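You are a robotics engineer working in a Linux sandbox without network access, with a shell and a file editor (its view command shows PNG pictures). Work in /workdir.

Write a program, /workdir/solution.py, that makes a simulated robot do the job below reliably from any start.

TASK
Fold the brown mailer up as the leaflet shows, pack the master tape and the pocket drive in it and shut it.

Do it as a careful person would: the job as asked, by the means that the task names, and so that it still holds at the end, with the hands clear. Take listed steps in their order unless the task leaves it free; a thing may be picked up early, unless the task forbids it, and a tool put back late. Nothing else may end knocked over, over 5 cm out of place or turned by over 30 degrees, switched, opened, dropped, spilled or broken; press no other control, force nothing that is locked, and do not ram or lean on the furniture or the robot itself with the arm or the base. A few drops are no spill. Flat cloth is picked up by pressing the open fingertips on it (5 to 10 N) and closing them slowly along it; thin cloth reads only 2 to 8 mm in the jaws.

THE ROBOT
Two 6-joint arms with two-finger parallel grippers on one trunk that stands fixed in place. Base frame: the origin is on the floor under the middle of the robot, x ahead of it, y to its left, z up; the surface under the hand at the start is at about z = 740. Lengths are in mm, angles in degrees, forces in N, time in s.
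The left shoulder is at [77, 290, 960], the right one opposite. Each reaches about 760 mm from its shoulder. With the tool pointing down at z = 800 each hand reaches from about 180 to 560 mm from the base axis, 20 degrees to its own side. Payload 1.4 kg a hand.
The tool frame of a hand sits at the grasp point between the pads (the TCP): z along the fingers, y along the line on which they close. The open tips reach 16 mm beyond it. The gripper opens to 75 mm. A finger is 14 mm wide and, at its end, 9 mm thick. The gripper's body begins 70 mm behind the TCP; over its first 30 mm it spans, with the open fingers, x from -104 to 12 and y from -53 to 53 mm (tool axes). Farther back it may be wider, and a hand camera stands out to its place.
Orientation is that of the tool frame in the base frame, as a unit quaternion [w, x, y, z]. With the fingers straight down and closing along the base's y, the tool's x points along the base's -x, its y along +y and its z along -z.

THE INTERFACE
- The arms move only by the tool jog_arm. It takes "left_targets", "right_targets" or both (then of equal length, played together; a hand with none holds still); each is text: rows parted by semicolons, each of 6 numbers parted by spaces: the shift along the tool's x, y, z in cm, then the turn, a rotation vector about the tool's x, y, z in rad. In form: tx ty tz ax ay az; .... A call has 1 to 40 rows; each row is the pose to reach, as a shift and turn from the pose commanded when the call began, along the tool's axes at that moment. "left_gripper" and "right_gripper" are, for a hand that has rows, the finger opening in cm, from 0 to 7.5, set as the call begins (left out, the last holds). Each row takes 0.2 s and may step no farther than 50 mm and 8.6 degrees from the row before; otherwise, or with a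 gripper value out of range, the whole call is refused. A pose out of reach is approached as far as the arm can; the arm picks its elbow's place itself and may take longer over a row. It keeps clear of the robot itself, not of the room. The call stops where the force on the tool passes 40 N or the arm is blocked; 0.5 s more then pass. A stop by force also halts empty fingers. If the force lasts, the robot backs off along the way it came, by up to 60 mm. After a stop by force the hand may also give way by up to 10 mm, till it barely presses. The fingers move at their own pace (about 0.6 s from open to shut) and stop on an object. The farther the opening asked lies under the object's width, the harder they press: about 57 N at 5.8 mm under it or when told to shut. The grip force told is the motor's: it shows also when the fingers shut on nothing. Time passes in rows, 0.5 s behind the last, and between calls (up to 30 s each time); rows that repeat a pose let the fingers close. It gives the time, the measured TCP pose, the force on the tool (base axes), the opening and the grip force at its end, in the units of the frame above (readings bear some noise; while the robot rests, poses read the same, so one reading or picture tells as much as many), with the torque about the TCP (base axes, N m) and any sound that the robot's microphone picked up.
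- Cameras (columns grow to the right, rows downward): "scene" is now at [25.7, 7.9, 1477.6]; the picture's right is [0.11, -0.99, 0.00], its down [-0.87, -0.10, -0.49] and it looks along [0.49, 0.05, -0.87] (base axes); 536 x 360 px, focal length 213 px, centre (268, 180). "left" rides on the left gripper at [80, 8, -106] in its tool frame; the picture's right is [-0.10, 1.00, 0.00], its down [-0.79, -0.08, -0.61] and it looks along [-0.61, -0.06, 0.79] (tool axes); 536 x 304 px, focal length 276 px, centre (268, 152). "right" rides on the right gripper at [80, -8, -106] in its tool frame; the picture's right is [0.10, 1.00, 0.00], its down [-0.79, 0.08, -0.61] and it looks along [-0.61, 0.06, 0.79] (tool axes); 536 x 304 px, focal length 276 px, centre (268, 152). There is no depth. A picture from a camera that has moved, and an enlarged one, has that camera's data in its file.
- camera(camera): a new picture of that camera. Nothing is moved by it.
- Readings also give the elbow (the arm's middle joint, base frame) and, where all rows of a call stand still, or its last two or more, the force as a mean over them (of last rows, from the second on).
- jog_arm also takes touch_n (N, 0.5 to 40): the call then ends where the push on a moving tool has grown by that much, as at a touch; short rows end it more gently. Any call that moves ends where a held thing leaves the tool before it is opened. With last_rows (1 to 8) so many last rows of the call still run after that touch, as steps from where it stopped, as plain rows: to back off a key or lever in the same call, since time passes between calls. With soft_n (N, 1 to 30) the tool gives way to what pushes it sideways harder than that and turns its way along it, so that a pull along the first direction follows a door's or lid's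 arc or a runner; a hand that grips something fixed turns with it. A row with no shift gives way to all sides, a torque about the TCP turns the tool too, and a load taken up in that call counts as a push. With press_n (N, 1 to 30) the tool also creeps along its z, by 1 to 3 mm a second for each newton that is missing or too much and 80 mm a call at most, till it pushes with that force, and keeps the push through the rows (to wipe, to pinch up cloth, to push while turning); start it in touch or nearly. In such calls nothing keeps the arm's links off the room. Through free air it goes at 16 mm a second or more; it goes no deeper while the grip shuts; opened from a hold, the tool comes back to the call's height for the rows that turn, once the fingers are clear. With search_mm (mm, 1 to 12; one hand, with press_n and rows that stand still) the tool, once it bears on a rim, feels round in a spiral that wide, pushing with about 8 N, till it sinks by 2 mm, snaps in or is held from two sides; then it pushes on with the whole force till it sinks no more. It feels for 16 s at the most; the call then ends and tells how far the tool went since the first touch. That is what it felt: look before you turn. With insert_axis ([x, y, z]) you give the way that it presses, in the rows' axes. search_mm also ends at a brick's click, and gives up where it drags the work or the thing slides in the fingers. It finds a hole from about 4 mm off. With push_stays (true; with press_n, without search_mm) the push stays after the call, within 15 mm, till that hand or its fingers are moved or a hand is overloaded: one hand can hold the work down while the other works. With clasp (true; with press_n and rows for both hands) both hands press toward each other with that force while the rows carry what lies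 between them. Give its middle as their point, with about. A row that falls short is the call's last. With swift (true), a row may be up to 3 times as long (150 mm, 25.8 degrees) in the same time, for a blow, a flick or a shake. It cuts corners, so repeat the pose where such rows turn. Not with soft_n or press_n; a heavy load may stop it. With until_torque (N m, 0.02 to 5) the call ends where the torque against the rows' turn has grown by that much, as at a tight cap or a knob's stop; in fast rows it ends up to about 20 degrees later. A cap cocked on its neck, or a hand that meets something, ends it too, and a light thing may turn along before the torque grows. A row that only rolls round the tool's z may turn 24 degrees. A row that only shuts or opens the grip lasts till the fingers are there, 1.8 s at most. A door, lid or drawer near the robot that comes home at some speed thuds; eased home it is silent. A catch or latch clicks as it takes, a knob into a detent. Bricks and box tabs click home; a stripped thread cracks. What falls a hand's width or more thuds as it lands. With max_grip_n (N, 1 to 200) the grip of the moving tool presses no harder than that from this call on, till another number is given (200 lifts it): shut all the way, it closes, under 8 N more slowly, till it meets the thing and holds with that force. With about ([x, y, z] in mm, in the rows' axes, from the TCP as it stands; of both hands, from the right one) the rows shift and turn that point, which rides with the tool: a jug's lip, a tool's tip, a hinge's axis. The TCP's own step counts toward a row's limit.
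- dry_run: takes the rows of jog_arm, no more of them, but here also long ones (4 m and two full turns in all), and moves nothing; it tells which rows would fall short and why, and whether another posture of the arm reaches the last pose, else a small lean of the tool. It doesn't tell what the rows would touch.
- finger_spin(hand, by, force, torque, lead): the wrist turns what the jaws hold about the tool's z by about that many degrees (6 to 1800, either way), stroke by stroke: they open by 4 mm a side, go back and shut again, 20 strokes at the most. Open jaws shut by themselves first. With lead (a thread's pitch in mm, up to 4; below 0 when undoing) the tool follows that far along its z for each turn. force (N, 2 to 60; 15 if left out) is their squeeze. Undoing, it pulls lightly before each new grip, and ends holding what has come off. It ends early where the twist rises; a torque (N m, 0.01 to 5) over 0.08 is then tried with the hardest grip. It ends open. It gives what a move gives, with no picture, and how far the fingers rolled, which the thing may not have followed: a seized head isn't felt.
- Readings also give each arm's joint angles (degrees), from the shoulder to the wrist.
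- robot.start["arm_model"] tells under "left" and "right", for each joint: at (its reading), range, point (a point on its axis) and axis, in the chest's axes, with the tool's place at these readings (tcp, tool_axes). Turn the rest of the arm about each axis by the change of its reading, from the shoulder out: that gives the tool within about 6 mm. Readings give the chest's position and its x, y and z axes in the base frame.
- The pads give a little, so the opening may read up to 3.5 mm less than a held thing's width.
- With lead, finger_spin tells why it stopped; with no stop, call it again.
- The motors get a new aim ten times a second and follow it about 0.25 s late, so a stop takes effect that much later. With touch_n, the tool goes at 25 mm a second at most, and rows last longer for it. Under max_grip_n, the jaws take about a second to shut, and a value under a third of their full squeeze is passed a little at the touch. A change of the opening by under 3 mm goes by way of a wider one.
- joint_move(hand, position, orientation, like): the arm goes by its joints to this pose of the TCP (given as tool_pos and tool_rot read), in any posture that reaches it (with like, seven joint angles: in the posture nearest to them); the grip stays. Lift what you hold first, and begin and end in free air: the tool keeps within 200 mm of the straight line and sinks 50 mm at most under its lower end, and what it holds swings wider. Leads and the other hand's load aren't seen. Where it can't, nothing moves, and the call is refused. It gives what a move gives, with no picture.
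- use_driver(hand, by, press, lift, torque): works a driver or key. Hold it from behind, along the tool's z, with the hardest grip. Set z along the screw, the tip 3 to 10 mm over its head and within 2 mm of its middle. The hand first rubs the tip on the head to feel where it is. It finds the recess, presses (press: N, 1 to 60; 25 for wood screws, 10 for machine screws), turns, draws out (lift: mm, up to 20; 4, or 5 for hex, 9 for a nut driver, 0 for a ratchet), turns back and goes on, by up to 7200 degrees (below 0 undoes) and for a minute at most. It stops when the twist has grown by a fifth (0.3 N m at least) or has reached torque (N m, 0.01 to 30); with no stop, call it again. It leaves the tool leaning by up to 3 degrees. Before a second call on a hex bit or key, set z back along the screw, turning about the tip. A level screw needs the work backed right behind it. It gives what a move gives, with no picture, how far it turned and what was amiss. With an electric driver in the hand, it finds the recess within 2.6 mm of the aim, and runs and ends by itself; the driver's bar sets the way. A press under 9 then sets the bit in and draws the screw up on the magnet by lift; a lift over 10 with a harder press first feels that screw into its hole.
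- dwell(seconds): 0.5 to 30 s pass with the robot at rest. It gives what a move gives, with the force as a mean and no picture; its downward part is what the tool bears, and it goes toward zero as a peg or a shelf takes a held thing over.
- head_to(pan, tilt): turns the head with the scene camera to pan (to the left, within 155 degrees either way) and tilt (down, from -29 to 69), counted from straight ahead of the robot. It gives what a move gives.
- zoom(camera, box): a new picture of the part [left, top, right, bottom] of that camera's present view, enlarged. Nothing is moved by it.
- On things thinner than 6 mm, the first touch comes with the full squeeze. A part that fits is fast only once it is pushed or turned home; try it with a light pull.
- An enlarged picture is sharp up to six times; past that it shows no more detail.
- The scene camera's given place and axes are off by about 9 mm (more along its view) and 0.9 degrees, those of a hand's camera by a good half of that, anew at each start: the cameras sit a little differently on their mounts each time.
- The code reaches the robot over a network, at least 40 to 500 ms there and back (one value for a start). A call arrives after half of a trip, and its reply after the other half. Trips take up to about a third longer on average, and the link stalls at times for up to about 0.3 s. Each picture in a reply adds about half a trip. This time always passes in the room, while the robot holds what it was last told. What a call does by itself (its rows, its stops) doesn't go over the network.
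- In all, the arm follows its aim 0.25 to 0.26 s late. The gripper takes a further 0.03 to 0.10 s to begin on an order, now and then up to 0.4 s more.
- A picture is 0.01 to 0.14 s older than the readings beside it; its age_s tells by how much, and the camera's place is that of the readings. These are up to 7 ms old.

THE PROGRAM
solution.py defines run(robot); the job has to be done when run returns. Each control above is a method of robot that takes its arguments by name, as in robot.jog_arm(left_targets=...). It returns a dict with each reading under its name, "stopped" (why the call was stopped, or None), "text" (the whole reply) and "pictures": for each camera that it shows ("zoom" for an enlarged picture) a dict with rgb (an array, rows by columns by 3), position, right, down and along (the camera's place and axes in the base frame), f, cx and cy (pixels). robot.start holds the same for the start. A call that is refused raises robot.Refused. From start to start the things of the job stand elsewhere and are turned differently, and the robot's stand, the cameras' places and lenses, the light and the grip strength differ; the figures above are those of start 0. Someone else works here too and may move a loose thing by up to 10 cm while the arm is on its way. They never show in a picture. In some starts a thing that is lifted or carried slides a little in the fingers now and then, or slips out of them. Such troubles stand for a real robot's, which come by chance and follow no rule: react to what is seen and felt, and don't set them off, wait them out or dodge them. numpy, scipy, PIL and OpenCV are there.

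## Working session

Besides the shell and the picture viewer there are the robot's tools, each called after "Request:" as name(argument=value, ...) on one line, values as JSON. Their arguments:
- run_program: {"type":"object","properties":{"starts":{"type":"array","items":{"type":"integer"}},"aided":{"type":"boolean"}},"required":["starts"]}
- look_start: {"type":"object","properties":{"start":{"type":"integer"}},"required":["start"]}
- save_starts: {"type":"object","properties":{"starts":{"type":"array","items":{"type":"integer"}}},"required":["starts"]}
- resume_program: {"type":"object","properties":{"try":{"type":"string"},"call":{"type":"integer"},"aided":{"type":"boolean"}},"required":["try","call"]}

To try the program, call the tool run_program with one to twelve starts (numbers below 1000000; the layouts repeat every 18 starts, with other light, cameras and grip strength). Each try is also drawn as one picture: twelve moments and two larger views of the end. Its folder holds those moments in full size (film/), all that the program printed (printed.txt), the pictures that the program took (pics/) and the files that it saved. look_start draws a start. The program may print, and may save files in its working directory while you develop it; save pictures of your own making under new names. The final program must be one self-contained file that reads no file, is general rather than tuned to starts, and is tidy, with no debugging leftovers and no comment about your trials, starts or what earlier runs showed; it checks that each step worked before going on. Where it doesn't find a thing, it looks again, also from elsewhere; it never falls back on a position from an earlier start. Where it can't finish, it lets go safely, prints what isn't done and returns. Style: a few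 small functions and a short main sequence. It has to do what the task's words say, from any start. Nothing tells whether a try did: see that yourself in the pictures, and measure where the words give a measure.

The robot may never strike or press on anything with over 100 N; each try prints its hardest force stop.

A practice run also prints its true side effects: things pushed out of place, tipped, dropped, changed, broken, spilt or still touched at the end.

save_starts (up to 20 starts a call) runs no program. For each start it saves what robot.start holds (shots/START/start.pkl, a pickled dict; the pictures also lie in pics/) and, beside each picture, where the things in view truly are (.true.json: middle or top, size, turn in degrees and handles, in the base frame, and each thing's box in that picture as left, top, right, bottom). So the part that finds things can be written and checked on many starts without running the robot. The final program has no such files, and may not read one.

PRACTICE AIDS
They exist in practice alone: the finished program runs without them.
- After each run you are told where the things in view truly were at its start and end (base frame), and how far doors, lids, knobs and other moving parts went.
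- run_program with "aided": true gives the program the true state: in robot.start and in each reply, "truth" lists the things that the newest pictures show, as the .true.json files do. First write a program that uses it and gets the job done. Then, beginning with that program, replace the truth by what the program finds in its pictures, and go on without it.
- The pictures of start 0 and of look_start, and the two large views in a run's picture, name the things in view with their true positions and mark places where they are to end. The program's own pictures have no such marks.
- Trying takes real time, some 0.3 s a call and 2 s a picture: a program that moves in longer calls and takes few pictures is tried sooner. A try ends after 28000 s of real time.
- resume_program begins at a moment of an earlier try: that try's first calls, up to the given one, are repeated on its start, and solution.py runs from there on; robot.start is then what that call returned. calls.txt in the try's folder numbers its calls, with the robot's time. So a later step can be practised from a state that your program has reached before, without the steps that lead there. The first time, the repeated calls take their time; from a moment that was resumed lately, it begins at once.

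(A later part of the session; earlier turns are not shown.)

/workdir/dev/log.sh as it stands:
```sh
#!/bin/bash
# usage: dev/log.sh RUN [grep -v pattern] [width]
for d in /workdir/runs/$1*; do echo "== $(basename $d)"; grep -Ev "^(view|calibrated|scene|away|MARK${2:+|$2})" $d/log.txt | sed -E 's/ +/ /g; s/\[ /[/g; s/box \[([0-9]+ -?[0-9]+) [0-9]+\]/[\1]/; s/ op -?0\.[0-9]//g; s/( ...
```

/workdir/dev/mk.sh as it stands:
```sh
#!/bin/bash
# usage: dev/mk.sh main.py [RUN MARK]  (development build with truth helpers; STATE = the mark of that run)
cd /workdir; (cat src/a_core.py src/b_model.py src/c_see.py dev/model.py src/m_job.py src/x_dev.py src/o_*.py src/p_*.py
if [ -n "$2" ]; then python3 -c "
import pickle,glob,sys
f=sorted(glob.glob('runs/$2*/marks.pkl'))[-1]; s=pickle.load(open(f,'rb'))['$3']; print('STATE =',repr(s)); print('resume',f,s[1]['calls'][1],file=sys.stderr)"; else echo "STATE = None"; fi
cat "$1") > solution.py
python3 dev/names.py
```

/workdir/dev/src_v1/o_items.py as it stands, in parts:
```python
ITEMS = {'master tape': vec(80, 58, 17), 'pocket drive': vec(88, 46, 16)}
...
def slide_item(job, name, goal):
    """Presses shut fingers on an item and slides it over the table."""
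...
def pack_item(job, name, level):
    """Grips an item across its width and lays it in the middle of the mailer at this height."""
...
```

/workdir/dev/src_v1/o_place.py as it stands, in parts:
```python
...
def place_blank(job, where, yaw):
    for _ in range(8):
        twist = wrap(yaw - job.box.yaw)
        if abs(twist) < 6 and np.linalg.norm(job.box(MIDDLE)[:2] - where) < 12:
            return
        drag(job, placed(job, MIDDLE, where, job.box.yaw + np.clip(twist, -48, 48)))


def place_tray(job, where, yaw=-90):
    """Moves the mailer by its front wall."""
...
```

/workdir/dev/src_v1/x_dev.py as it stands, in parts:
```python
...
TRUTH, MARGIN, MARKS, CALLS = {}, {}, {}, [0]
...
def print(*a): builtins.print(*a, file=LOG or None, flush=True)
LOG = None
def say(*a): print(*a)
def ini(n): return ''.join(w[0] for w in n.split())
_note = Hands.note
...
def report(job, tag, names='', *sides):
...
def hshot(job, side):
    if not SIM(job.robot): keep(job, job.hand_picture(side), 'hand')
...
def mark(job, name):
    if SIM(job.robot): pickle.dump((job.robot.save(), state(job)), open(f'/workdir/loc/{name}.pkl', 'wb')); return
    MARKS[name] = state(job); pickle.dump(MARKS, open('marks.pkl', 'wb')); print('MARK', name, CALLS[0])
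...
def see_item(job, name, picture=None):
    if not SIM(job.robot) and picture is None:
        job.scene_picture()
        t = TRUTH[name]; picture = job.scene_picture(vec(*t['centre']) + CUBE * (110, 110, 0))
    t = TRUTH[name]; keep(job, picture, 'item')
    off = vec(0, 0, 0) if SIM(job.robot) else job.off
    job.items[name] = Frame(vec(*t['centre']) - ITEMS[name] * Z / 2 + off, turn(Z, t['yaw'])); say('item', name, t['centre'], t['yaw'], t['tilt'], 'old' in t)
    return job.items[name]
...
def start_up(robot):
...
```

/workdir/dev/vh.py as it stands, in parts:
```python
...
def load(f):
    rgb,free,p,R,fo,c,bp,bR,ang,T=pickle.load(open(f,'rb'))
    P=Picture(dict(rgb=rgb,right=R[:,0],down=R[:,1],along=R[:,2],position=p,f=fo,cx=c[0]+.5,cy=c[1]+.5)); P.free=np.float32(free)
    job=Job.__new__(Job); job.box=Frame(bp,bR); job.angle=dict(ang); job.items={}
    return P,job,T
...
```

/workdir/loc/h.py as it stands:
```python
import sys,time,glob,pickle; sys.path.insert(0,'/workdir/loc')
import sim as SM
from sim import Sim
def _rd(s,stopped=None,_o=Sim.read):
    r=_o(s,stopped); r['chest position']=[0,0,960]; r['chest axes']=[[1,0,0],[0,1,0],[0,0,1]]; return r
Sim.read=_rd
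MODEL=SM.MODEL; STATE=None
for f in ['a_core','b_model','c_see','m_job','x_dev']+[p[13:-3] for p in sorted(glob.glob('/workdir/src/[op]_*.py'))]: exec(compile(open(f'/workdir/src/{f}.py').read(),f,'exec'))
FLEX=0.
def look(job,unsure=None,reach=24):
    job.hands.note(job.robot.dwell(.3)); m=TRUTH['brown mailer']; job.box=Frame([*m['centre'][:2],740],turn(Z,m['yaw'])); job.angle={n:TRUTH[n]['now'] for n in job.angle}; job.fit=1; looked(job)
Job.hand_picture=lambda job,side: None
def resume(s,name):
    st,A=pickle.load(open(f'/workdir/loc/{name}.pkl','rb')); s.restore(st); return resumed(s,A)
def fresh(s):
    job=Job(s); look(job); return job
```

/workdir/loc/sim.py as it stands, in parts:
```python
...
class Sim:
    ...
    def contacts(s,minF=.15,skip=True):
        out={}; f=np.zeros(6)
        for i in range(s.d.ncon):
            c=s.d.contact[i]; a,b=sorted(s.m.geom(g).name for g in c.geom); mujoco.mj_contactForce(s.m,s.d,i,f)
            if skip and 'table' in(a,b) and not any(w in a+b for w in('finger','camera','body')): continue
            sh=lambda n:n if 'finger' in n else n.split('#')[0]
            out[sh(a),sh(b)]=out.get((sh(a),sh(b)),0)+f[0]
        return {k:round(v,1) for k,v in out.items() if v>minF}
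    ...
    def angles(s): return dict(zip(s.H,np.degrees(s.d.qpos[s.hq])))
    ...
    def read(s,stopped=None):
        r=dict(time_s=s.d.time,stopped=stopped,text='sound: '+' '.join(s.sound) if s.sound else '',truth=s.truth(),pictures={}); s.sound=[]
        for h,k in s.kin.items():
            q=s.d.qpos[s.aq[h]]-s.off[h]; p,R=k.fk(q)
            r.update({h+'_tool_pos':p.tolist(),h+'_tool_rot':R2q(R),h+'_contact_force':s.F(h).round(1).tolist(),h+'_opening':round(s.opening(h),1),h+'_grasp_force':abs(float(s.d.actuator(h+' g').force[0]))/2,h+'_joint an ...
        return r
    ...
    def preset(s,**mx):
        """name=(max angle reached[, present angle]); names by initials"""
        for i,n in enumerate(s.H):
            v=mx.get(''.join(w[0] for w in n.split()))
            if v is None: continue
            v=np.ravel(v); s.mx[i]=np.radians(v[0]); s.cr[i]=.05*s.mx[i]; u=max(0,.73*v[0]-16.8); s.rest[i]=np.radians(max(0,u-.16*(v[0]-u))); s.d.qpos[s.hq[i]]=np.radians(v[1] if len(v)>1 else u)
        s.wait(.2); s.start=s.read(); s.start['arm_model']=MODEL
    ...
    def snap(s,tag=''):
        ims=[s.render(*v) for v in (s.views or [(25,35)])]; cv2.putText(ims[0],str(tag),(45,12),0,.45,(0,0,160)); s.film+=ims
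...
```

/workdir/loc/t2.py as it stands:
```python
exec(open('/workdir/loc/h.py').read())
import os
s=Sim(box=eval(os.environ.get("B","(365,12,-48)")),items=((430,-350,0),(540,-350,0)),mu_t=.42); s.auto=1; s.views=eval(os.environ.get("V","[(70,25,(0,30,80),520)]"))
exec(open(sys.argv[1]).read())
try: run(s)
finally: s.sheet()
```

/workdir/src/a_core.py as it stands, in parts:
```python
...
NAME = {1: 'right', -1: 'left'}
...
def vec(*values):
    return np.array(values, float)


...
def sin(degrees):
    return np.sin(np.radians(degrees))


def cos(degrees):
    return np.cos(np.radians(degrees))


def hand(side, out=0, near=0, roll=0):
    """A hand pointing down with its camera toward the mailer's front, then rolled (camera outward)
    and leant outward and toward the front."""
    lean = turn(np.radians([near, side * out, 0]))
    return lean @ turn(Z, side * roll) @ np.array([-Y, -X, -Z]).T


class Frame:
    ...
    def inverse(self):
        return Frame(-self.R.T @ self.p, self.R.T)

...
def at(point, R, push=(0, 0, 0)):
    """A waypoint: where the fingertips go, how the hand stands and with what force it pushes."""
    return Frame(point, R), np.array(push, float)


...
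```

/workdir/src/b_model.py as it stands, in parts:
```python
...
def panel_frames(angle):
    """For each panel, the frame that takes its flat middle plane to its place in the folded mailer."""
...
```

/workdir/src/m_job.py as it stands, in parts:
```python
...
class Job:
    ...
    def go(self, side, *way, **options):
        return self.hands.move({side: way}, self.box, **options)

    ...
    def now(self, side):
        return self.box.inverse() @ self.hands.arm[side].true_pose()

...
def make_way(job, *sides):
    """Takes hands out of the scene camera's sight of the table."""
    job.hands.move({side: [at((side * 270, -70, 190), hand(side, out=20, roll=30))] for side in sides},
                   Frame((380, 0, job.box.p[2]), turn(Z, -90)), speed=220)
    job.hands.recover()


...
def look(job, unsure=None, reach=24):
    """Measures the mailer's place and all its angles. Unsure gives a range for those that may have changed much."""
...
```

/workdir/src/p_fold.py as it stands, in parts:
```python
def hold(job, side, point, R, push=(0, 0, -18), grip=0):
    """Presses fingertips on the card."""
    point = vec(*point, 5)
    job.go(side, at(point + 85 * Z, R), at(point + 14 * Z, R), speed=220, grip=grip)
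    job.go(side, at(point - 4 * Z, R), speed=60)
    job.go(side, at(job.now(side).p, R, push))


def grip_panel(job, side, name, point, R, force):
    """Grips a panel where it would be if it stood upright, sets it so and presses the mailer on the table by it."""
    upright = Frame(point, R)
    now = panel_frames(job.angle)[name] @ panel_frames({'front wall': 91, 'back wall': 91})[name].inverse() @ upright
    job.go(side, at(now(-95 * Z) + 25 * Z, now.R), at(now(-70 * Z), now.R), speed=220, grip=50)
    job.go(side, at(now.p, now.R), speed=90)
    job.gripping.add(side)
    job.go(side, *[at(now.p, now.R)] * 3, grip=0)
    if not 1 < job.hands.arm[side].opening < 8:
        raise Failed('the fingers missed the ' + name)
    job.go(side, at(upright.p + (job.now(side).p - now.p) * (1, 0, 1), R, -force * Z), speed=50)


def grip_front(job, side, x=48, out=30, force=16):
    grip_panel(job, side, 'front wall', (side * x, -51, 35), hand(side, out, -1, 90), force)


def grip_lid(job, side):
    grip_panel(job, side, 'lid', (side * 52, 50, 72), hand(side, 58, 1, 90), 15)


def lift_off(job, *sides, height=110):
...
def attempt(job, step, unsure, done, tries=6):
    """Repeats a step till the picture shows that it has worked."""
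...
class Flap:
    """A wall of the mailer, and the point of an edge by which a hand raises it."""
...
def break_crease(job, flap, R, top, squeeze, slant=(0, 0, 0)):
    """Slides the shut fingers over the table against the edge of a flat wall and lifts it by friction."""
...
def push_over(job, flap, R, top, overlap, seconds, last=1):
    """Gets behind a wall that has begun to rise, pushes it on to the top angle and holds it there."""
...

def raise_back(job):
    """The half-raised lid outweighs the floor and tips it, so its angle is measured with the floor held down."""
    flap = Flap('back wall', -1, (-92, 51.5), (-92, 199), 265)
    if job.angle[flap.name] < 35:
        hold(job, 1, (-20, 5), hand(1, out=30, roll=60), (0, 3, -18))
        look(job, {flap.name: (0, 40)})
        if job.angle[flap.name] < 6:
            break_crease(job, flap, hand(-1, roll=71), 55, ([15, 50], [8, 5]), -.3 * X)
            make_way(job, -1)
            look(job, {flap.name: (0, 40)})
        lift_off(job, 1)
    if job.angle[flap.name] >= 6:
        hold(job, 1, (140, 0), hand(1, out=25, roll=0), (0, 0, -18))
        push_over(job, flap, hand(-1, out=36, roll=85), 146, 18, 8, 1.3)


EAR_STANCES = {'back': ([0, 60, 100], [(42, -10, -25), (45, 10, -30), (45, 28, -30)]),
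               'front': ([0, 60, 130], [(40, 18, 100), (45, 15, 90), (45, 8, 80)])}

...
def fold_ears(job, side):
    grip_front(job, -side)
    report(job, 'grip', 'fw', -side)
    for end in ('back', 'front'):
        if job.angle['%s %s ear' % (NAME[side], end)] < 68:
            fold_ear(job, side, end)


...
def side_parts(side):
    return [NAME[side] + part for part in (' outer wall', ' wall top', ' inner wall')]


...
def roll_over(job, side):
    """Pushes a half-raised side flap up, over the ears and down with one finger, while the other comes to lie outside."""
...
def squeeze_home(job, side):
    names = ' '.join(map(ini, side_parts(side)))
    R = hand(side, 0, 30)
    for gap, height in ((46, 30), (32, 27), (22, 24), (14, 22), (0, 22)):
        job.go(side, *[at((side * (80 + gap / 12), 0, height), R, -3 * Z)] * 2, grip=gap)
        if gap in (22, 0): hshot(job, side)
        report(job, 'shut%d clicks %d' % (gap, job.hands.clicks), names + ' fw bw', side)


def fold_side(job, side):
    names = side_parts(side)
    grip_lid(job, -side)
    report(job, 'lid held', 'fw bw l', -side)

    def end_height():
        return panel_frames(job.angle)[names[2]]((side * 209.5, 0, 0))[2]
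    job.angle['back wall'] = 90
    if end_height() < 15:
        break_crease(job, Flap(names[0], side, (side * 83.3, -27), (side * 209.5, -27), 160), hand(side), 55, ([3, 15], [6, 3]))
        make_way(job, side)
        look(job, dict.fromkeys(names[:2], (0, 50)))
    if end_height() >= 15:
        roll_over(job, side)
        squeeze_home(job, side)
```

View /workdir/pics/s.png

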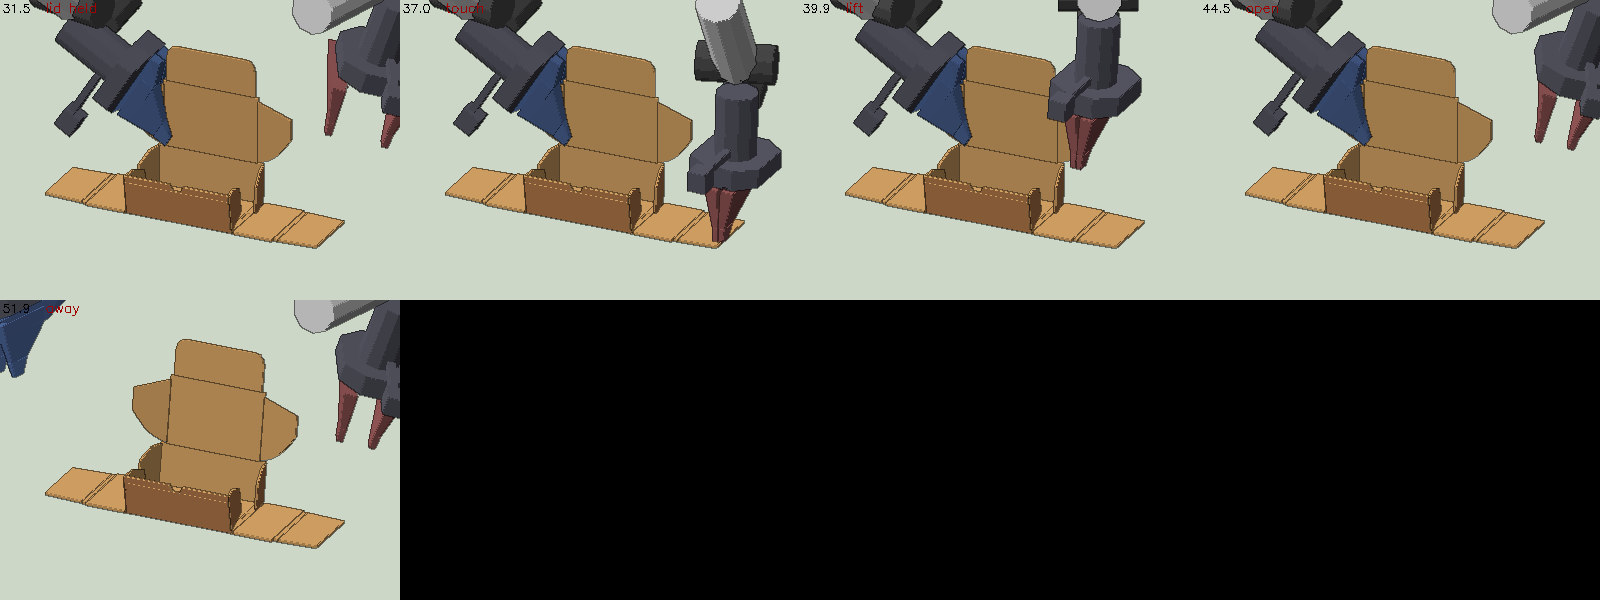

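```bash
cd /workdir; python3 - <<'E'
p='src/p_fold.py'; s=open(p).read()
s=s.replace("def grip_panel(job, side, name, point, R, force):","def grip_panel(job, side, name, point, R, push):").replace("R, -force * Z), speed=50)","R, push), speed=50)")
s=s.replace("hand(side, out, -1, 90), force)","hand(side, out, -1, 90), -force * Z)").replace("(side * 52, 50, 72), hand(side, 58, 1, 90), 15)","(side * 57, 50, 91), hand(side, 55, 1, 90), (0, -2, -15))")
open(p,'w').write(s)
E
cat > loc/a1.py <<'E'
def run(s):
    job=resume(s,'ears'); s.auto=0; s.preset(row=45,rwt=25,riw=20)
    grip_front(job,-1); report(job,'front','fw',-1); lift_off(job,-1); make_way(job,-1); look(job); report(job,'x'); s.auto=1
    fold_side(job,1)
    job.go(1,*[at(job.now(1).p,job.now(1).R)]*3,grip=40); report(job,'open','row rwt riw',1)
    lift_off(job,1,-1); make_way(job,1,-1); look(job); report(job,'away'); mark(job,'one')
E
V="[(25,25,(0,20,80),560)]" python3 loc/t2.py loc/a1.py | cut -c1-330
```

```text
front     #9 t=14 box [379  18 742] -91/0 fw=90 L [-48.5 -51.6  35. ] F [ -0.4  -0.4 -14.9] op 2.9 NEAR L.f|fw L.f|lfe
look      #17 fit 1.00 box [380.   18.8 740. ] -90.6 err [0. 0.] 0.0 tilt 0 fw=85(85) bw=70(70) rfe=100(100) rbe=78(78) row=11(11) lfe=99(99) lbe=77(77) llw=23(23)
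x         #17 t=24 box [380  19 742] -91/0  NEAR L.f|fw L.f|lfe
lid held  #21 t=32 box [374  17 742] -90/0 fw=80 bw=90 l=0 L [-61.2  46.3  88.4] F [  1.1  -1.3 -15.5] op 2.4 LIMIT {'left': (35, [3.0, 58.0, 44.0, 88.0, 34.0, -85.0])} NEAR L.body|llw:6 L.body|tf:13 L.f|l L.f|llw L.f|tf
roll 37 23 #23 t=36 box [363  19 742] -90/0 row=30 rwt=19 riw=14 fw=79 bw=86 R [209.2 -20.1  70.4] F [-2.4  1.2 -2. ] op 61.8 NEAR L.body|llw:4 L.body|tf:9 L.f|l L.f|llw L.f|tf R.f|riw
roll 76 23 #24 t=38 box [362  19 742] -89/1 row=61 rwt=40 riw=21 fw=79 bw=85 R [130.3 -12.7  94.8] F [-1.4  2.8 -1.9] op 61.9 NEAR L.body|llw:3 L.body|tf:8 L.f|l L.f|llw L.f|tf R.f|riw
roll 90 55 #25 t=40 box [363  19 742] -89/0 row=90 rwt=40 riw=19 fw=79 bw=84 R [80.9 -6.9 82.9] F [-1.3  2.6 -4.8] op 62.0 NEAR L.body|llw:3 L.body|tf:8 L.f|l L.f|llw L.f|tf R.f|riw
roll 90 103 #26 t=41 box [363  19 742] -88/0 row=90 rwt=78 riw=28 fw=79 bw=84 R [73.9 -6.8 52.9] F [-0.2  2.8 -6.6] op 62.0 NEAR L.body|llw:3 L.body|tf:8 L.f|l L.f|llw L.f|tf R.body|tf:10 R.f|riw R.f|tf
roll 90 152 #27 t=42 box [364  18 742] -88/0 row=88 rwt=75 riw=73 fw=79 bw=82 R [85.2 -3.8 33.8] F [ 2.3  2.7 -7.5] op 62.0 NEAR L.body|llw:3 L.body|tf:8 L.f|l L.f|llw L.f|tf R.body|l:6 R.body|rlw:10 R.body|tf:5 R.f|l R.f|riw R.f|tf
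shut46 clicks 0 #28 t=43 box [364  18 742] -88/0 row=88 rwt=74 riw=77 fw=79 bw=82 R [79.2 -4.  31.7] F [ 0.9  1.4 -4.5] op 46.0 NEAR L.body|llw:3 L.body|tf:8 L.f|l L.f|llw L.f|tf R.body|l:5 R.body|rlw:6 R.body|tf:7 R.f|l R.f|riw R.f|rlw
shut32 clicks 0 #29 t=44 box [364  18 742] -88/0 row=88 rwt=74 riw=77 fw=79 bw=83 R [72.  -3.9 31. ] F [ 1.4  2.  -5.4] op 32.1 NEAR L.body|llw:3 L.body|tf:8 L.f|l L.f|llw L.f|tf R.body|l:5 R.body|rlw:6 R.body|tf:7 R.f|l R.f|riw R.f|rlw R.f|row R.f|rwt
shut22 clicks 0 #30 t=45 box [364  18 742] -88/0 row=89 rwt=72 riw=90 fw=80 bw=83 R [74.7 -4.2 28.8] F [ 0.6  2.4 -6.8] op 22.2 NEAR L.body|llw:3 L.body|tf:8 L.f|l L.f|llw L.f|tf R.body|l:5 R.body|rlw:5 R.body|tf:7 R.f|l R.f|riw R.f|rlw R.f|row R.f|rwt
shut14 clicks 0 #31 t=46 box [364  18 742] -88/0 row=89 rwt=72 riw=102 fw=80 bw=82 R [78.4 -4.2 27.2] F [-0.2  2.6 -7.7] op 14.3 NEAR L.body|llw:3 L.body|tf:8 L.f|l L.f|llw L.f|tf R.body|l:4 R.body|rlw:5 R.body|tf:8 R.f|l R.f|riw R.f|rlw R.f|row R.f|rwt
  TEXT#32 sound: click
shut0 clicks 1 #32 t=47 box [363  19 742] -88/0 row=90 rwt=66 riw=114 fw=80 bw=82 R [79.8 -4.9 26.9] F [-0.4  2.8 -8. ] op 8.8 NEAR L.body|llw:2 L.body|tf:8 L.f|l L.f|llw L.f|tf R.body|l:4 R.body|rlw:5 R.body|tf:8 R.f|l R.f|rbe R.f|riw R.f|rlw R.f|row R.f|rwt
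open      #33 t=48 box [363  19 742] -88/0 row=88 rwt=60 riw=95 R [76.  -5.8 26.2] F [0.9 0.1 0.9] op 40.0 NEAR L.body|llw:2 L.body|tf:8 L.f|l L.f|llw L.f|tf R.body|l:4 R.body|rlw:5 R.body|tf:9 R.f|l R.f|riw R.f|rlw R.f|row
look      #39 fit 1.00 box [ 235.  -248.1  740. ] -41.6 err [0. 0.] 0.0 tilt 56 fw=80(80) bw=80(80) rfe=88(88) rbe=88(88) row=85(85) rwt=46(46) riw=88(88) lfe=98(98) lbe=77(77) llw=17(17)
away      #39 t=57 box [ 235 -248  913] -42/56  NEAR L.body|llw:2 L.body|tf:7 L.f|l L.f|llw L.f|tf R.body|fw:13 R.body|l:4 R.body|rlw:4 R.body|tf:9 R.f|fw R.f|l R.f|riw R.f|rlw R.f|row R.f|rwt
```

```bash
cd /workdir; cat > loc/a2.py <<'E'
def run(s):
    job=resume(s,'ears'); s.auto=0; s.preset(row=45,rwt=25,riw=20,fw=(146,86)); look(job)
    w=s.wait
    def wait(t):
        w(t); a=s.angles(); b,R=s.box()
        if int(s.d.time*10)%4==0: print('%.1f'%s.d.time,b, 'tilt',np.degrees(R[2,:2]),'fw %.0f bw %.0f l %.0f row %.0f'%(a['front wall'],a['back wall'],a['lid'],a['right outer wall']),{k[0][-12:]+'|'+k[1][-12:]:v for k,v in s.contacts(1).items() if 'left finger' not in k[0]+k[1]})
    s.wait=wait
    grip_lid(job,-1); job.angle['back wall']=90
    try:
        global report; r=report
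        def report(*a): raise Failed
        roll_over(job,1)
    except Failed: s.snap()
E
V="[(25,25,(0,20,80),560)]" python3 loc/t2.py loc/a2.py | cut -c1-200 | tail -26
```

```text
7.2 [380.   22.  741.5] tilt [-0. -0.] fw 86 bw 69 l -0 row 15 {}
7.6 [380.   22.  741.5] tilt [-0. -0.] fw 86 bw 69 l -0 row 15 {}
8.1 [380.   22.  741.5] tilt [-0. -0.] fw 86 bw 69 l -0 row 15 {}
8.5 [380.   22.  741.5] tilt [-0. -0.] fw 86 bw 69 l -0 row 15 {}
8.9 [380.   22.  741.5] tilt [-0. -0.] fw 86 bw 69 l -0 row 15 {}
9.2 [380.   22.  741.5] tilt [-0. -0.] fw 86 bw 69 l -0 row 15 {}
9.6 [380.   22.  741.5] tilt [-0. -0.] fw 86 bw 69 l -0 row 15 {}
10.4 [380.   22.  741.5] tilt [-0. -0.] fw 86 bw 69 l -0 row 15 {}
10.8 [380.   22.  741.5] tilt [-0. -0.] fw 86 bw 69 l -0 row 15 {}
11.6 [380.   22.  741.5] tilt [-0. -0.] fw 86 bw 69 l -0 row 15 {}
12.0 [380.7  22.3 744.1] tilt [-0.  -2.9] fw 86 bw 69 l 0 row 15 {}
13.2 [381.9  19.  741.6] tilt [0.1 0. ] fw 83 bw 71 l -0 row 12 {}
13.3 [381.4  19.3 741.6] tilt [0.1 0. ] fw 83 bw 72 l 0 row 12 {}
13.7 [380.8  19.7 741.7] tilt [0.1 0. ] fw 83 bw 77 l 1 row 12 {}
14.1 [379.8  20.1 741.5] tilt [ 0. -0.] fw 83 bw 82 l 1 row 12 {}
14.4 [377.2  20.6 741.7] tilt [ 0.1 -0. ] fw 83 bw 88 l -1 row 12 {}
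15.3 [373.6  20.8 741.6] tilt [ 0.1 -0. ] fw 83 bw 89 l -0 row 11 {}
15.6 [371.7  21.  741.7] tilt [0.1 0. ] fw 83 bw 88 l 1 row 11 {}
16.0 [370.3  20.7 741.5] tilt [ 0. -0.] fw 83 bw 87 l 2 row 11 {}
16.4 [369.7  20.8 741.5] tilt [ 0. -0.] fw 83 bw 88 l 1 row 11 {}
17.2 [369.6  20.8 741.5] tilt [ 0. -0.] fw 83 bw 89 l -0 row 11 {}
17.6 [369.6  20.8 741.5] tilt [ 0. -0.] fw 83 bw 89 l -0 row 11 {}
17.7 [369.2  21.  741.5] tilt [0. 0.] fw 83 bw 89 l 0 row 11 {'ht finger1#0|t inner wall': np.float64(2.6)}
18.1 [368.6  21.3 741.5] tilt [ 0. -0.] fw 83 bw 88 l 0 row 16 {'ht finger1#0|t inner wall': np.float64(4.1)}
18.5 [368.6  21.3 741.5] tilt [ 0. -0.] fw 83 bw 89 l -0 row 20 {'ht finger1#0|t inner wall': np.float64(4.2)}
18.8 [368.6  21.3 741.5] tilt [ 0. -0.] fw 83 bw 88 l 1 row 24 {'ht finger1#0|t inner wall': np.float64(4.0)}
```

Request:
save_starts(starts=[30,48,66])

```text
shots/30: start.pkl, pics/000_scene.true.json, pics/000_right.true.json, pics/000_left.true.json
shots/48: start.pkl, pics/000_scene.true.json, pics/000_right.true.json, pics/000_left.true.json
shots/66: start.pkl, pics/000_scene.true.json, pics/000_right.true.json, pics/000_left.true.json
```

```bash
cd /workdir; sleep 2; python3 -c "
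import pickle
for s in (12,30,48,66):
    d=pickle.load(open(f'shots/{s}/start.pkl','rb')); print(s,d['pictures']['scene']['f'],d['left_tool_pos'])
"; dev/log.sh 040_start10 'touch|lift|look|item|roll|grip|dragged' 140 | tail -22
```

```text
12 243.7 [327.8, 72.2, 951.1]
30 251.5 [371.6, 455.7, 949.8]
48 245.4 [266.6, 60.1, 1007.8]
66 241.3 [371.4, 455.9, 949.6]
== 040_start10
 -1] rms 0.78
slid master tape #37 t=83 [430 68] -70/0 R [414 -242 17] F [1 -0 -6]
slid pocket drive #46 t=101 [430 68] -70/0 R [457 -122 16] F [1 -1 -7]
over #74 t=176 [366 16] -49/0 fw=139 l=0 llw=0 R [27 -18 34] F [-0 4 -6] L [-7 63 1] F [0 -2 -13]
rest #75 t=179 [366 16] -49/0 fw=82 l=0 llw=0 R [24 -88 79] F [0 -0 0] L [-7 63 1] F [0 -2 -13]
over #111 t=266 [366 15] -49/0 bw=11? l=8 llw=33 L [-95 -52 71] F [0 -0 -1] R [139 2 2] F [0 0 -17] LIMIT {'right': (6, [21.0, 69.0, 31.0, 8
rest #112 t=268 [366 15] -49/0 bw=77 l=1 llw=24 L [-94 128 153] F [-0 -0 0] R [140 2 2] F [0 0 -17]
 TEXT#117 the right forearm leant on something, up to 5 N
over #128 t=319 [366 15] -49/0 bw=64? l=6 llw=32 L [-95 -50 72] F [1 -0 -2] R [140 2 2 ] F [0 0 -17] LIMIT {'right': (13, [21.0, 70.0, 29.0,
rest #129 t=321 [366 15] -49/0 bw=78 l=1 llw=24 L [-93 127 153] F [-0 -0 1] R [140 2 2 ] F [0 0 -17]
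 TEXT#134 the right forearm leant on something, up to 6 N
over #145 t=370 [365 15] -49/0 bw=64? l=6 llw=32 L [-95 -51 71] F [-0 -0 -0] R [140 2 1] F [0 0 -17] LIMIT {'right': (15, [21.0, 70.0, 28.0,
rest #146 t=372 [365 15] -49/0 bw=79 l=1 llw=24 L [-93 127 153] F [-0 -0 1] R [140 2 1] F [0 0 -17]
 TEXT#151 the right forearm leant on something, up to 7 N
over #162 t=423 [365 15] -49/0 bw=64? l=7 llw=32 L [-94 -51 71] F [-0 -0 -0] R [140 1 2 ] F [0 0 -17] LIMIT {'right': (7, [21.0, 69.0, 31.0,
rest #163 t=426 [365 15] -49/0 bw=79 l=1 llw=24 L [-93 128 154] F [-0 0 0] R [140 1 1] F [0 0 -17]
 TEXT#168 the right forearm leant on something, up to 6 N
over #179 t=475 [365 15] -49/0 bw=64? l=7 llw=32 L [-94 -50 72] F [-0 -0 -1] R [139 1 2] F [0 0 -17] LIMIT {'right': (6, [21.0, 69.0, 31.0, 
rest #180 t=477 [365 15] -49/0 bw=79 l=1 llw=24 L [-94 127 153] F [-0 -0 1 ] R [139 1 2] F [0 0 -17]
```

```bash
cd /workdir; python3 - <<'E'
p='src/p_fold.py'; s=open(p).read()
s=s.replace("    job.go(side, at(upright.p + (job.now(side).p - now.p) * (1, 0, 1), R, push), speed=50)","    held = job.now(side)\n    job.go(side, at(held.p, held.R, push * Z), at(upright.p + (held.p - now.p) * (1, 0, 1), R, push), speed=50)")
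old=s[s.index("def raise_back("):s.index("EAR_STANCES =")]
new='''def raise_back(job):
    """The half-raised lid outweighs the floor and tips it, so its angle is measured with the floor held down."""
    flap = Flap('back wall', -1, (-92, 51.5), (-92, 199), 265)
    if job.angle[flap.name] < 35:
        hold(job, 1, (-20, 5), hand(1, out=30, roll=60), (0, 3, -18))
        look(job, {flap.name: (0, 40)})
        for _ in range(3):
            if job.angle[flap.name] < 6:
                break_crease(job, flap, hand(-1, roll=71), 55, ([15, 50], [8, 5]), -.3 * X)
                make_way(job, -1)
                look(job, {flap.name: (0, 40)})
        lift_off(job, 1)
    if job.angle[flap.name] >= 6:
        hold(job, 1, (143, 0), hand(1, out=22, roll=0), (0, 0, -18))
        push_over(job, flap, hand(-1, out=36, roll=85), 150, 18, 8, 1.3)


'''
s=s.replace(old,new)
old=s[s.index("def fold_side("):]
new='''def fold_side(job, side):
    names = side_parts(side)
    if VAR != 1:
        grip_lid(job, -side); job.angle['back wall'] = 90
    else:
        grip_front(job, -side, 42, 35); job.angle['front wall'] = 90
        R = hand(side, 50, -30, 90); p = vec(side * 55, 51.5, 0) + 95 * vec(0, cos(job.angle['back wall']), sin(job.angle['back wall']))
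        job.go(side, at(p + (side * 110, 45, 60), R), at(p + (side * 90, 35, 0), R), at(p + (0, 30, 0), R), speed=150, grip=0)
        job.go(side, at((side * 55, 52, 95), R, -2.5 * Y), speed=50); report(job, 'pushed', 'fw bw l', side)
        job.go(side, at(p + (0, 30, 0), R), at(p + (side * 100, 35, 0), R), at(p + (side * 130, 35, 60), R), speed=150); make_way(job, side)
    report(job, 'held', 'fw bw l', -side)

    def end_height():
        return panel_frames(job.angle)[names[2]]((side * 209.5, 0, 0))[2]
    look(job, {'back wall': (60, 100)})
    for _ in range(2):
        if end_height() < 15:
            break_crease(job, Flap(names[0], side, (side * 83.3, -27), (side * 209.5, -27), 160), hand(side), 55, ([3, 15], [6, 3]))
            make_way(job, side)
            look(job, dict.fromkeys(names[:2], (0, 50)))
    if end_height() >= 15:
        roll_over(job, side)
        squeeze_home(job, side)
'''
s=s.replace(old,new)
s=s.replace("(side * (80 + gap / 12), 0, height), R, -3 * Z)","(side * (80 + gap / 12), 0, height), R, (-8 if VAR == 2 else -3) * Z)")
open(p,'w').write(s)
p='src/x_dev.py'; s=open(p).read()
s=s.replace("LOG = None\n","LOG = None\nVAR = 0\n")
open(p,'w').write(s)
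E
cat > dev/m14.py <<'E'
def run(robot):
    global VAR
    VAR = {243.7: 0, 251.5: 1, 245.4: 2, 241.3: 3}[robot.start['pictures']['scene']['f']]
    job = start_up(robot); job.items = {}
    import os; print('VAR', VAR, os.getcwd())
    for name, goal in zip(ITEMS, ((340, -400), (470, -400))):
        if np.linalg.norm(see_item(job, name).p[:2] - goal) > 35: slide_item(job, name, goal); make_way(job, 1)
    place_blank(job, (390, 40), -47)
    attempt(job, raise_front, {'front wall': (0, 100)}, lambda: job.angle['front wall'] > 74); mark(job, 'front')
    attempt(job, raise_back, {'back wall': (0, 100), 'left lid wing': (0, 50)}, lambda: job.angle['back wall'] > 70); mark(job, 'back')
    place_tray(job, (365, 25)); mark(job, 'square')
    for side in NAME:
        ears = {'%s %s ear' % (NAME[side], end): (0, 110) for end in ('back', 'front')}
        attempt(job, lambda job: fold_ears(job, side), ears, lambda: min(job.angle[n] for n in ears) > 68, 2); mark(job, 'ears' + NAME[side])
    place_tray(job, (375, 25))
    for side in NAME:
        names = ' '.join(map(ini, side_parts(side))) + ' fw bw'; before = job.hands.clicks; R = hand(side, 0, 30)
        fold_side(job, side)
        def stroke(tag):
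            job.go(side, at((side * 80, 0, 38), R), at((side * 80, 0, 38), R), grip=15)
            job.go(side, *[at((side * 80, 0, 38), R)] * 6, grip=0, max_grip_n=11)
            job.go(side, at((side * 80, 0, 20), R, -24 * Z), speed=30, max_grip_n=11); report(job, tag + ' clicks %d' % job.hands.clicks, names, side)
            job.go(side, at(job.now(side).p, R), max_grip_n=200); report(job, 'eased', names, side); hshot(job, side)
        if job.hands.clicks == before: stroke('stroke')
        lift_off(job, -side); make_way(job, -side); report(job, 'one hand', names, side)
        if job.hands.clicks == before and VAR != 1:
            job.go(side, *[at(job.now(side).p, R)] * 3, grip=14)
            Q = hand(-side, 45, 15, 90)
            job.go(-side, at((-side * 70, -90, 110), Q), at((-side * 40, -85, 45), Q), speed=150, grip=0)
            job.go(-side, at((-side * 40, -58, 45), Q, 2 * Y), speed=50); report(job, 'front in', names, side, -side)
            stroke('stroke2')
            job.go(-side, at((-side * 40, -85, 45), Q), at((-side * 70, -90, 110), Q), speed=150); make_way(job, -side)
        job.go(side, *[at(job.now(side).p, R)] * 4, grip=40); report(job, 'open clicks %d' % job.hands.clicks, names, side); hshot(job, side)
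        if TRUTH[side_parts(side)[2]]['now'] + TRUTH[side_parts(side)[1]]['now'] < 170: return
        lift_off(job, side); make_way(job, side); job.angle.update(dict.fromkeys(side_parts(side), 90.)); look(job); mark(job, 'side' + NAME[side])
    for name, level in zip(ITEMS, (3, 20)):
        see_item(job, name); pack_item(job, name, level); make_way(job, 1); look(job)
        print(job.box.inverse()(see_item(job, name).p))
    mark(job, 'packed')
E
cat > loc/a1.py <<'E'
def run(s):
    global VAR; VAR=1
    job=resume(s,'ears'); s.auto=1; s.preset(row=45,rwt=25,riw=20); look(job); side=1
    fold_side(job,1); lift_off(job,-1); make_way(job,-1); R=hand(1,0,30); names='fw bw'
    job.go(side, *[at(job.now(side).p, R)] * 3, grip=14)
    Q = hand(-side, 45, 15, 90)
    job.go(-side, at((-side * 70, -90, 110), Q), at((-side * 40, -85, 45), Q), speed=150, grip=0)
    job.go(-side, at((-side * 40, -58, 45), Q, 2 * Y), speed=50); report(job, 'front in', names, side, -side)
E
V="[(25,25,(0,20,80),560)]" python3 loc/t2.py loc/a1.py | cut -c1-330; dev/mk.sh dev/m14.py
```

```text
look      #6 fit 1.00 box [380.  22. 740.] -90.0 err [0. 0.] 0.0 tilt 0 fw=75(75) bw=69(69) rfe=100(100) rbe=78(78) row=15(15) lfe=100(100) lbe=78(78) llw=23(23)
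pushed    #12 t=23 box [381  25 743] -89/1 fw=91 bw=82 l=-7 R [58.9 78.7 94.2] F [-1.1 -6.2 -1.6] op -0.0 LIMIT {'right': (0, [19.0, 66.0, 45.0, 87.0, 34.0, -80.0])} NEAR L.f|fw L.f|lfe R.f|l R.f|rlw R.f|tf
STOPPED force
undefined: noneTraceback (most recent call last):
  File "/workdir/loc/t2.py", line 5, in <module>
    try: run(s)
         ~~~^^^
  File "<string>", line 4, in run
  File "p_fold", line 231, in fold_side
  File "m_job", line 155, in make_way
  File "a_core", line 237, in move
Failed: a move was cut short
```

```bash
cd /workdir; V="[(25,25,(0,20,80),560),(90,5,(0,20,80),560)]" python3 loc/t2.py loc/a1.py >/dev/null 2>&1; echo
```

```text
(no output)
```

View /workdir/pics/s.png

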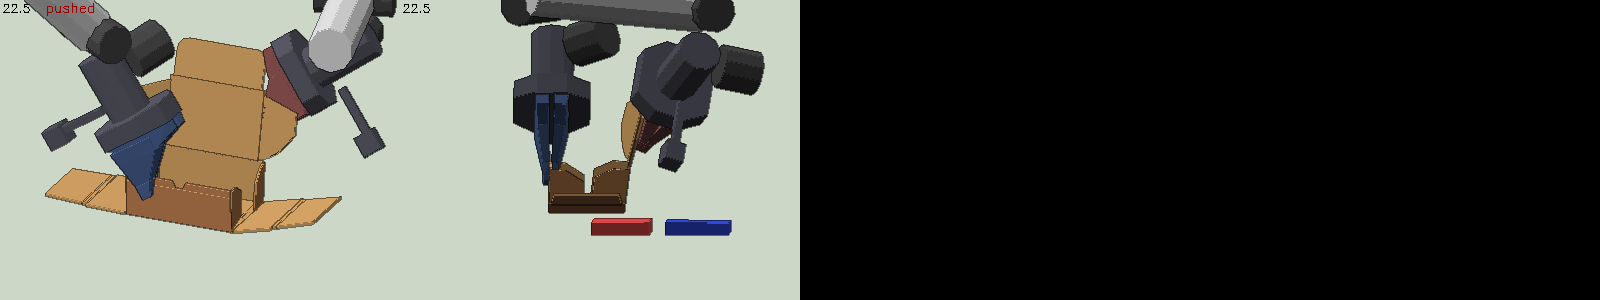

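```bash
cd /workdir; python3 - <<'E'
p='src/p_fold.py'; s=open(p).read()
old=s[s.index("    if VAR != 1:\n        grip_lid"):s.index("    report(job, 'held'")]
new='''    grip_lid(job, -side); job.angle['back wall'] = 90
    if VAR == 1:
        lift_off(job, -side); make_way(job, -side); look(job, {'back wall': (60, 100)})
        grip_front(job, -side, 42, 35); job.angle['front wall'] = 90
'''
s=s.replace(old,new)
open(p,'w').write(s)
E
V="[(25,25,(0,20,80),560)]" python3 loc/t2.py loc/a1.py 2>&1| cut -c1-250; dev/mk.sh dev/m14.py
```

```text
look      #6 fit 1.00 box [380.  22. 740.] -90.0 err [0. 0.] 0.0 tilt 0 fw=75(75) bw=69(69) rfe=100(100) rbe=78(78) row=15(15) lfe=100(100) lbe=78(78) llw=23(23)
look      #18 fit 1.00 box [372.2  21.9 740. ] -89.0 err [0. 0.] 0.0 tilt 0 fw=76(76) bw=80(80) rfe=99(99) rbe=77(77) row=10(10) lfe=99(99) lbe=77(77) llw=13(13)
held      #22 t=33 box [371  21 742] -89/0 fw=90 bw=79 l=1 L [-44.7 -52.1  35. ] F [ -0.1  -0.3 -15.5] op 2.9 LIMIT {'left': (32, [2.0, 58.0, 45.0, 88.0, 34.0, -85.0])} NEAR L.body|llw:6 L.body|tf:11 L.f|fw L.f|l L.f|lfe L.f|llw L.f|tf
look      #23 fit 1.00 box [371.3  21.  740. ] -89.3 err [0. 0.] 0.0 tilt 0 fw=90(90) bw=79(79) rfe=99(99) rbe=77(77) row=10(10) lfe=98(98) lbe=77(77) llw=14(14)
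roll 36 23 #25 t=38 box [371  21 742] -89/0 row=29 rwt=18 riw=14 fw=90 bw=79 R [211.3 -17.6  69.3] F [-2.5  0.9 -2. ] op 61.8 NEAR L.f|fw R.f|riw
roll 76 23 #26 t=40 box [371  21 742] -89/0 row=64 rwt=35 riw=20 fw=90 bw=76 R [129.3 -11.4  96.3] F [-1.3  2.8 -2.3] op 61.9 NEAR L.f|fw R.f|riw
roll 90 55 #27 t=42 box [371  21 742] -89/0 row=90 rwt=40 riw=20 fw=90 bw=75 R [82.7 -9.1 81.4] F [-1.5  2.9 -5. ] op 62.0 NEAR L.f|fw R.f|riw
roll 90 103 #28 t=43 box [372  21 742] -89/0 row=90 rwt=65 riw=50 fw=90 bw=76 R [77.9 -9.3 50.3] F [-0.6  3.  -6.5] op 62.0 NEAR L.f|fw R.f|riw
roll 90 152 #29 t=44 box [372  22 742] -89/0 row=88 rwt=65 riw=89 fw=91 bw=76 R [87.1 -6.6 28.9] F [ 2.8  2.2 -5. ] op 62.1 NEAR L.f|fw R.f|riw
shut46 clicks 0 #30 t=45 box [372  22 742] -89/0 row=88 rwt=63 riw=90 fw=91 bw=76 R [77.8 -6.4 28.9] F [ 1.6  1.4 -3. ] op 46.1 NEAR L.f|fw R.f|riw
shut32 clicks 0 #31 t=46 box [372  22 742] -89/0 row=88 rwt=62 riw=91 fw=91 bw=76 R [71.3 -6.1 28. ] F [ 2.   1.8 -3.8] op 32.1 NEAR L.f|fw R.f|riw R.f|row
shut22 clicks 0 #32 t=47 box [372  22 742] -89/0 row=89 rwt=61 riw=102 fw=91 bw=76 R [73.5 -5.9 26.1] F [ 1.3  2.2 -5.1] op 22.3 NEAR L.f|fw R.f|riw R.f|row R.f|rwt
shut14 clicks 0 #33 t=48 box [372  22 742] -89/0 row=89 rwt=59 riw=113 fw=91 bw=76 R [76.9 -5.7 25.1] F [ 0.5  2.5 -6.4] op 15.0 NEAR L.f|fw R.f|rfe R.f|riw R.f|row R.f|rwt
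shut0 clicks 0 #34 t=49 box [372  22 742] -89/0 row=90 rwt=61 riw=119 fw=91 bw=79 R [79.2 -4.8 23.9] F [-0.2  2.  -5.9] op 8.6 NEAR L.f|fw R.f|rfe R.f|riw R.f|row R.f|rwt
front in  #42 t=62 box [379  20 742] -90/0 fw=91 bw=81 R [79.3  0.6 24.5] F [-0.1 -0.4  0.2] op 14.3 L [-37.8 -51.6  51.3] F [ 1.9  2.  -3. ] op -0.0 NEAR L.f|fw L.f|lfe R.f|rfe R.f|riw R.f|row R.f|rwt
undefined: none
```

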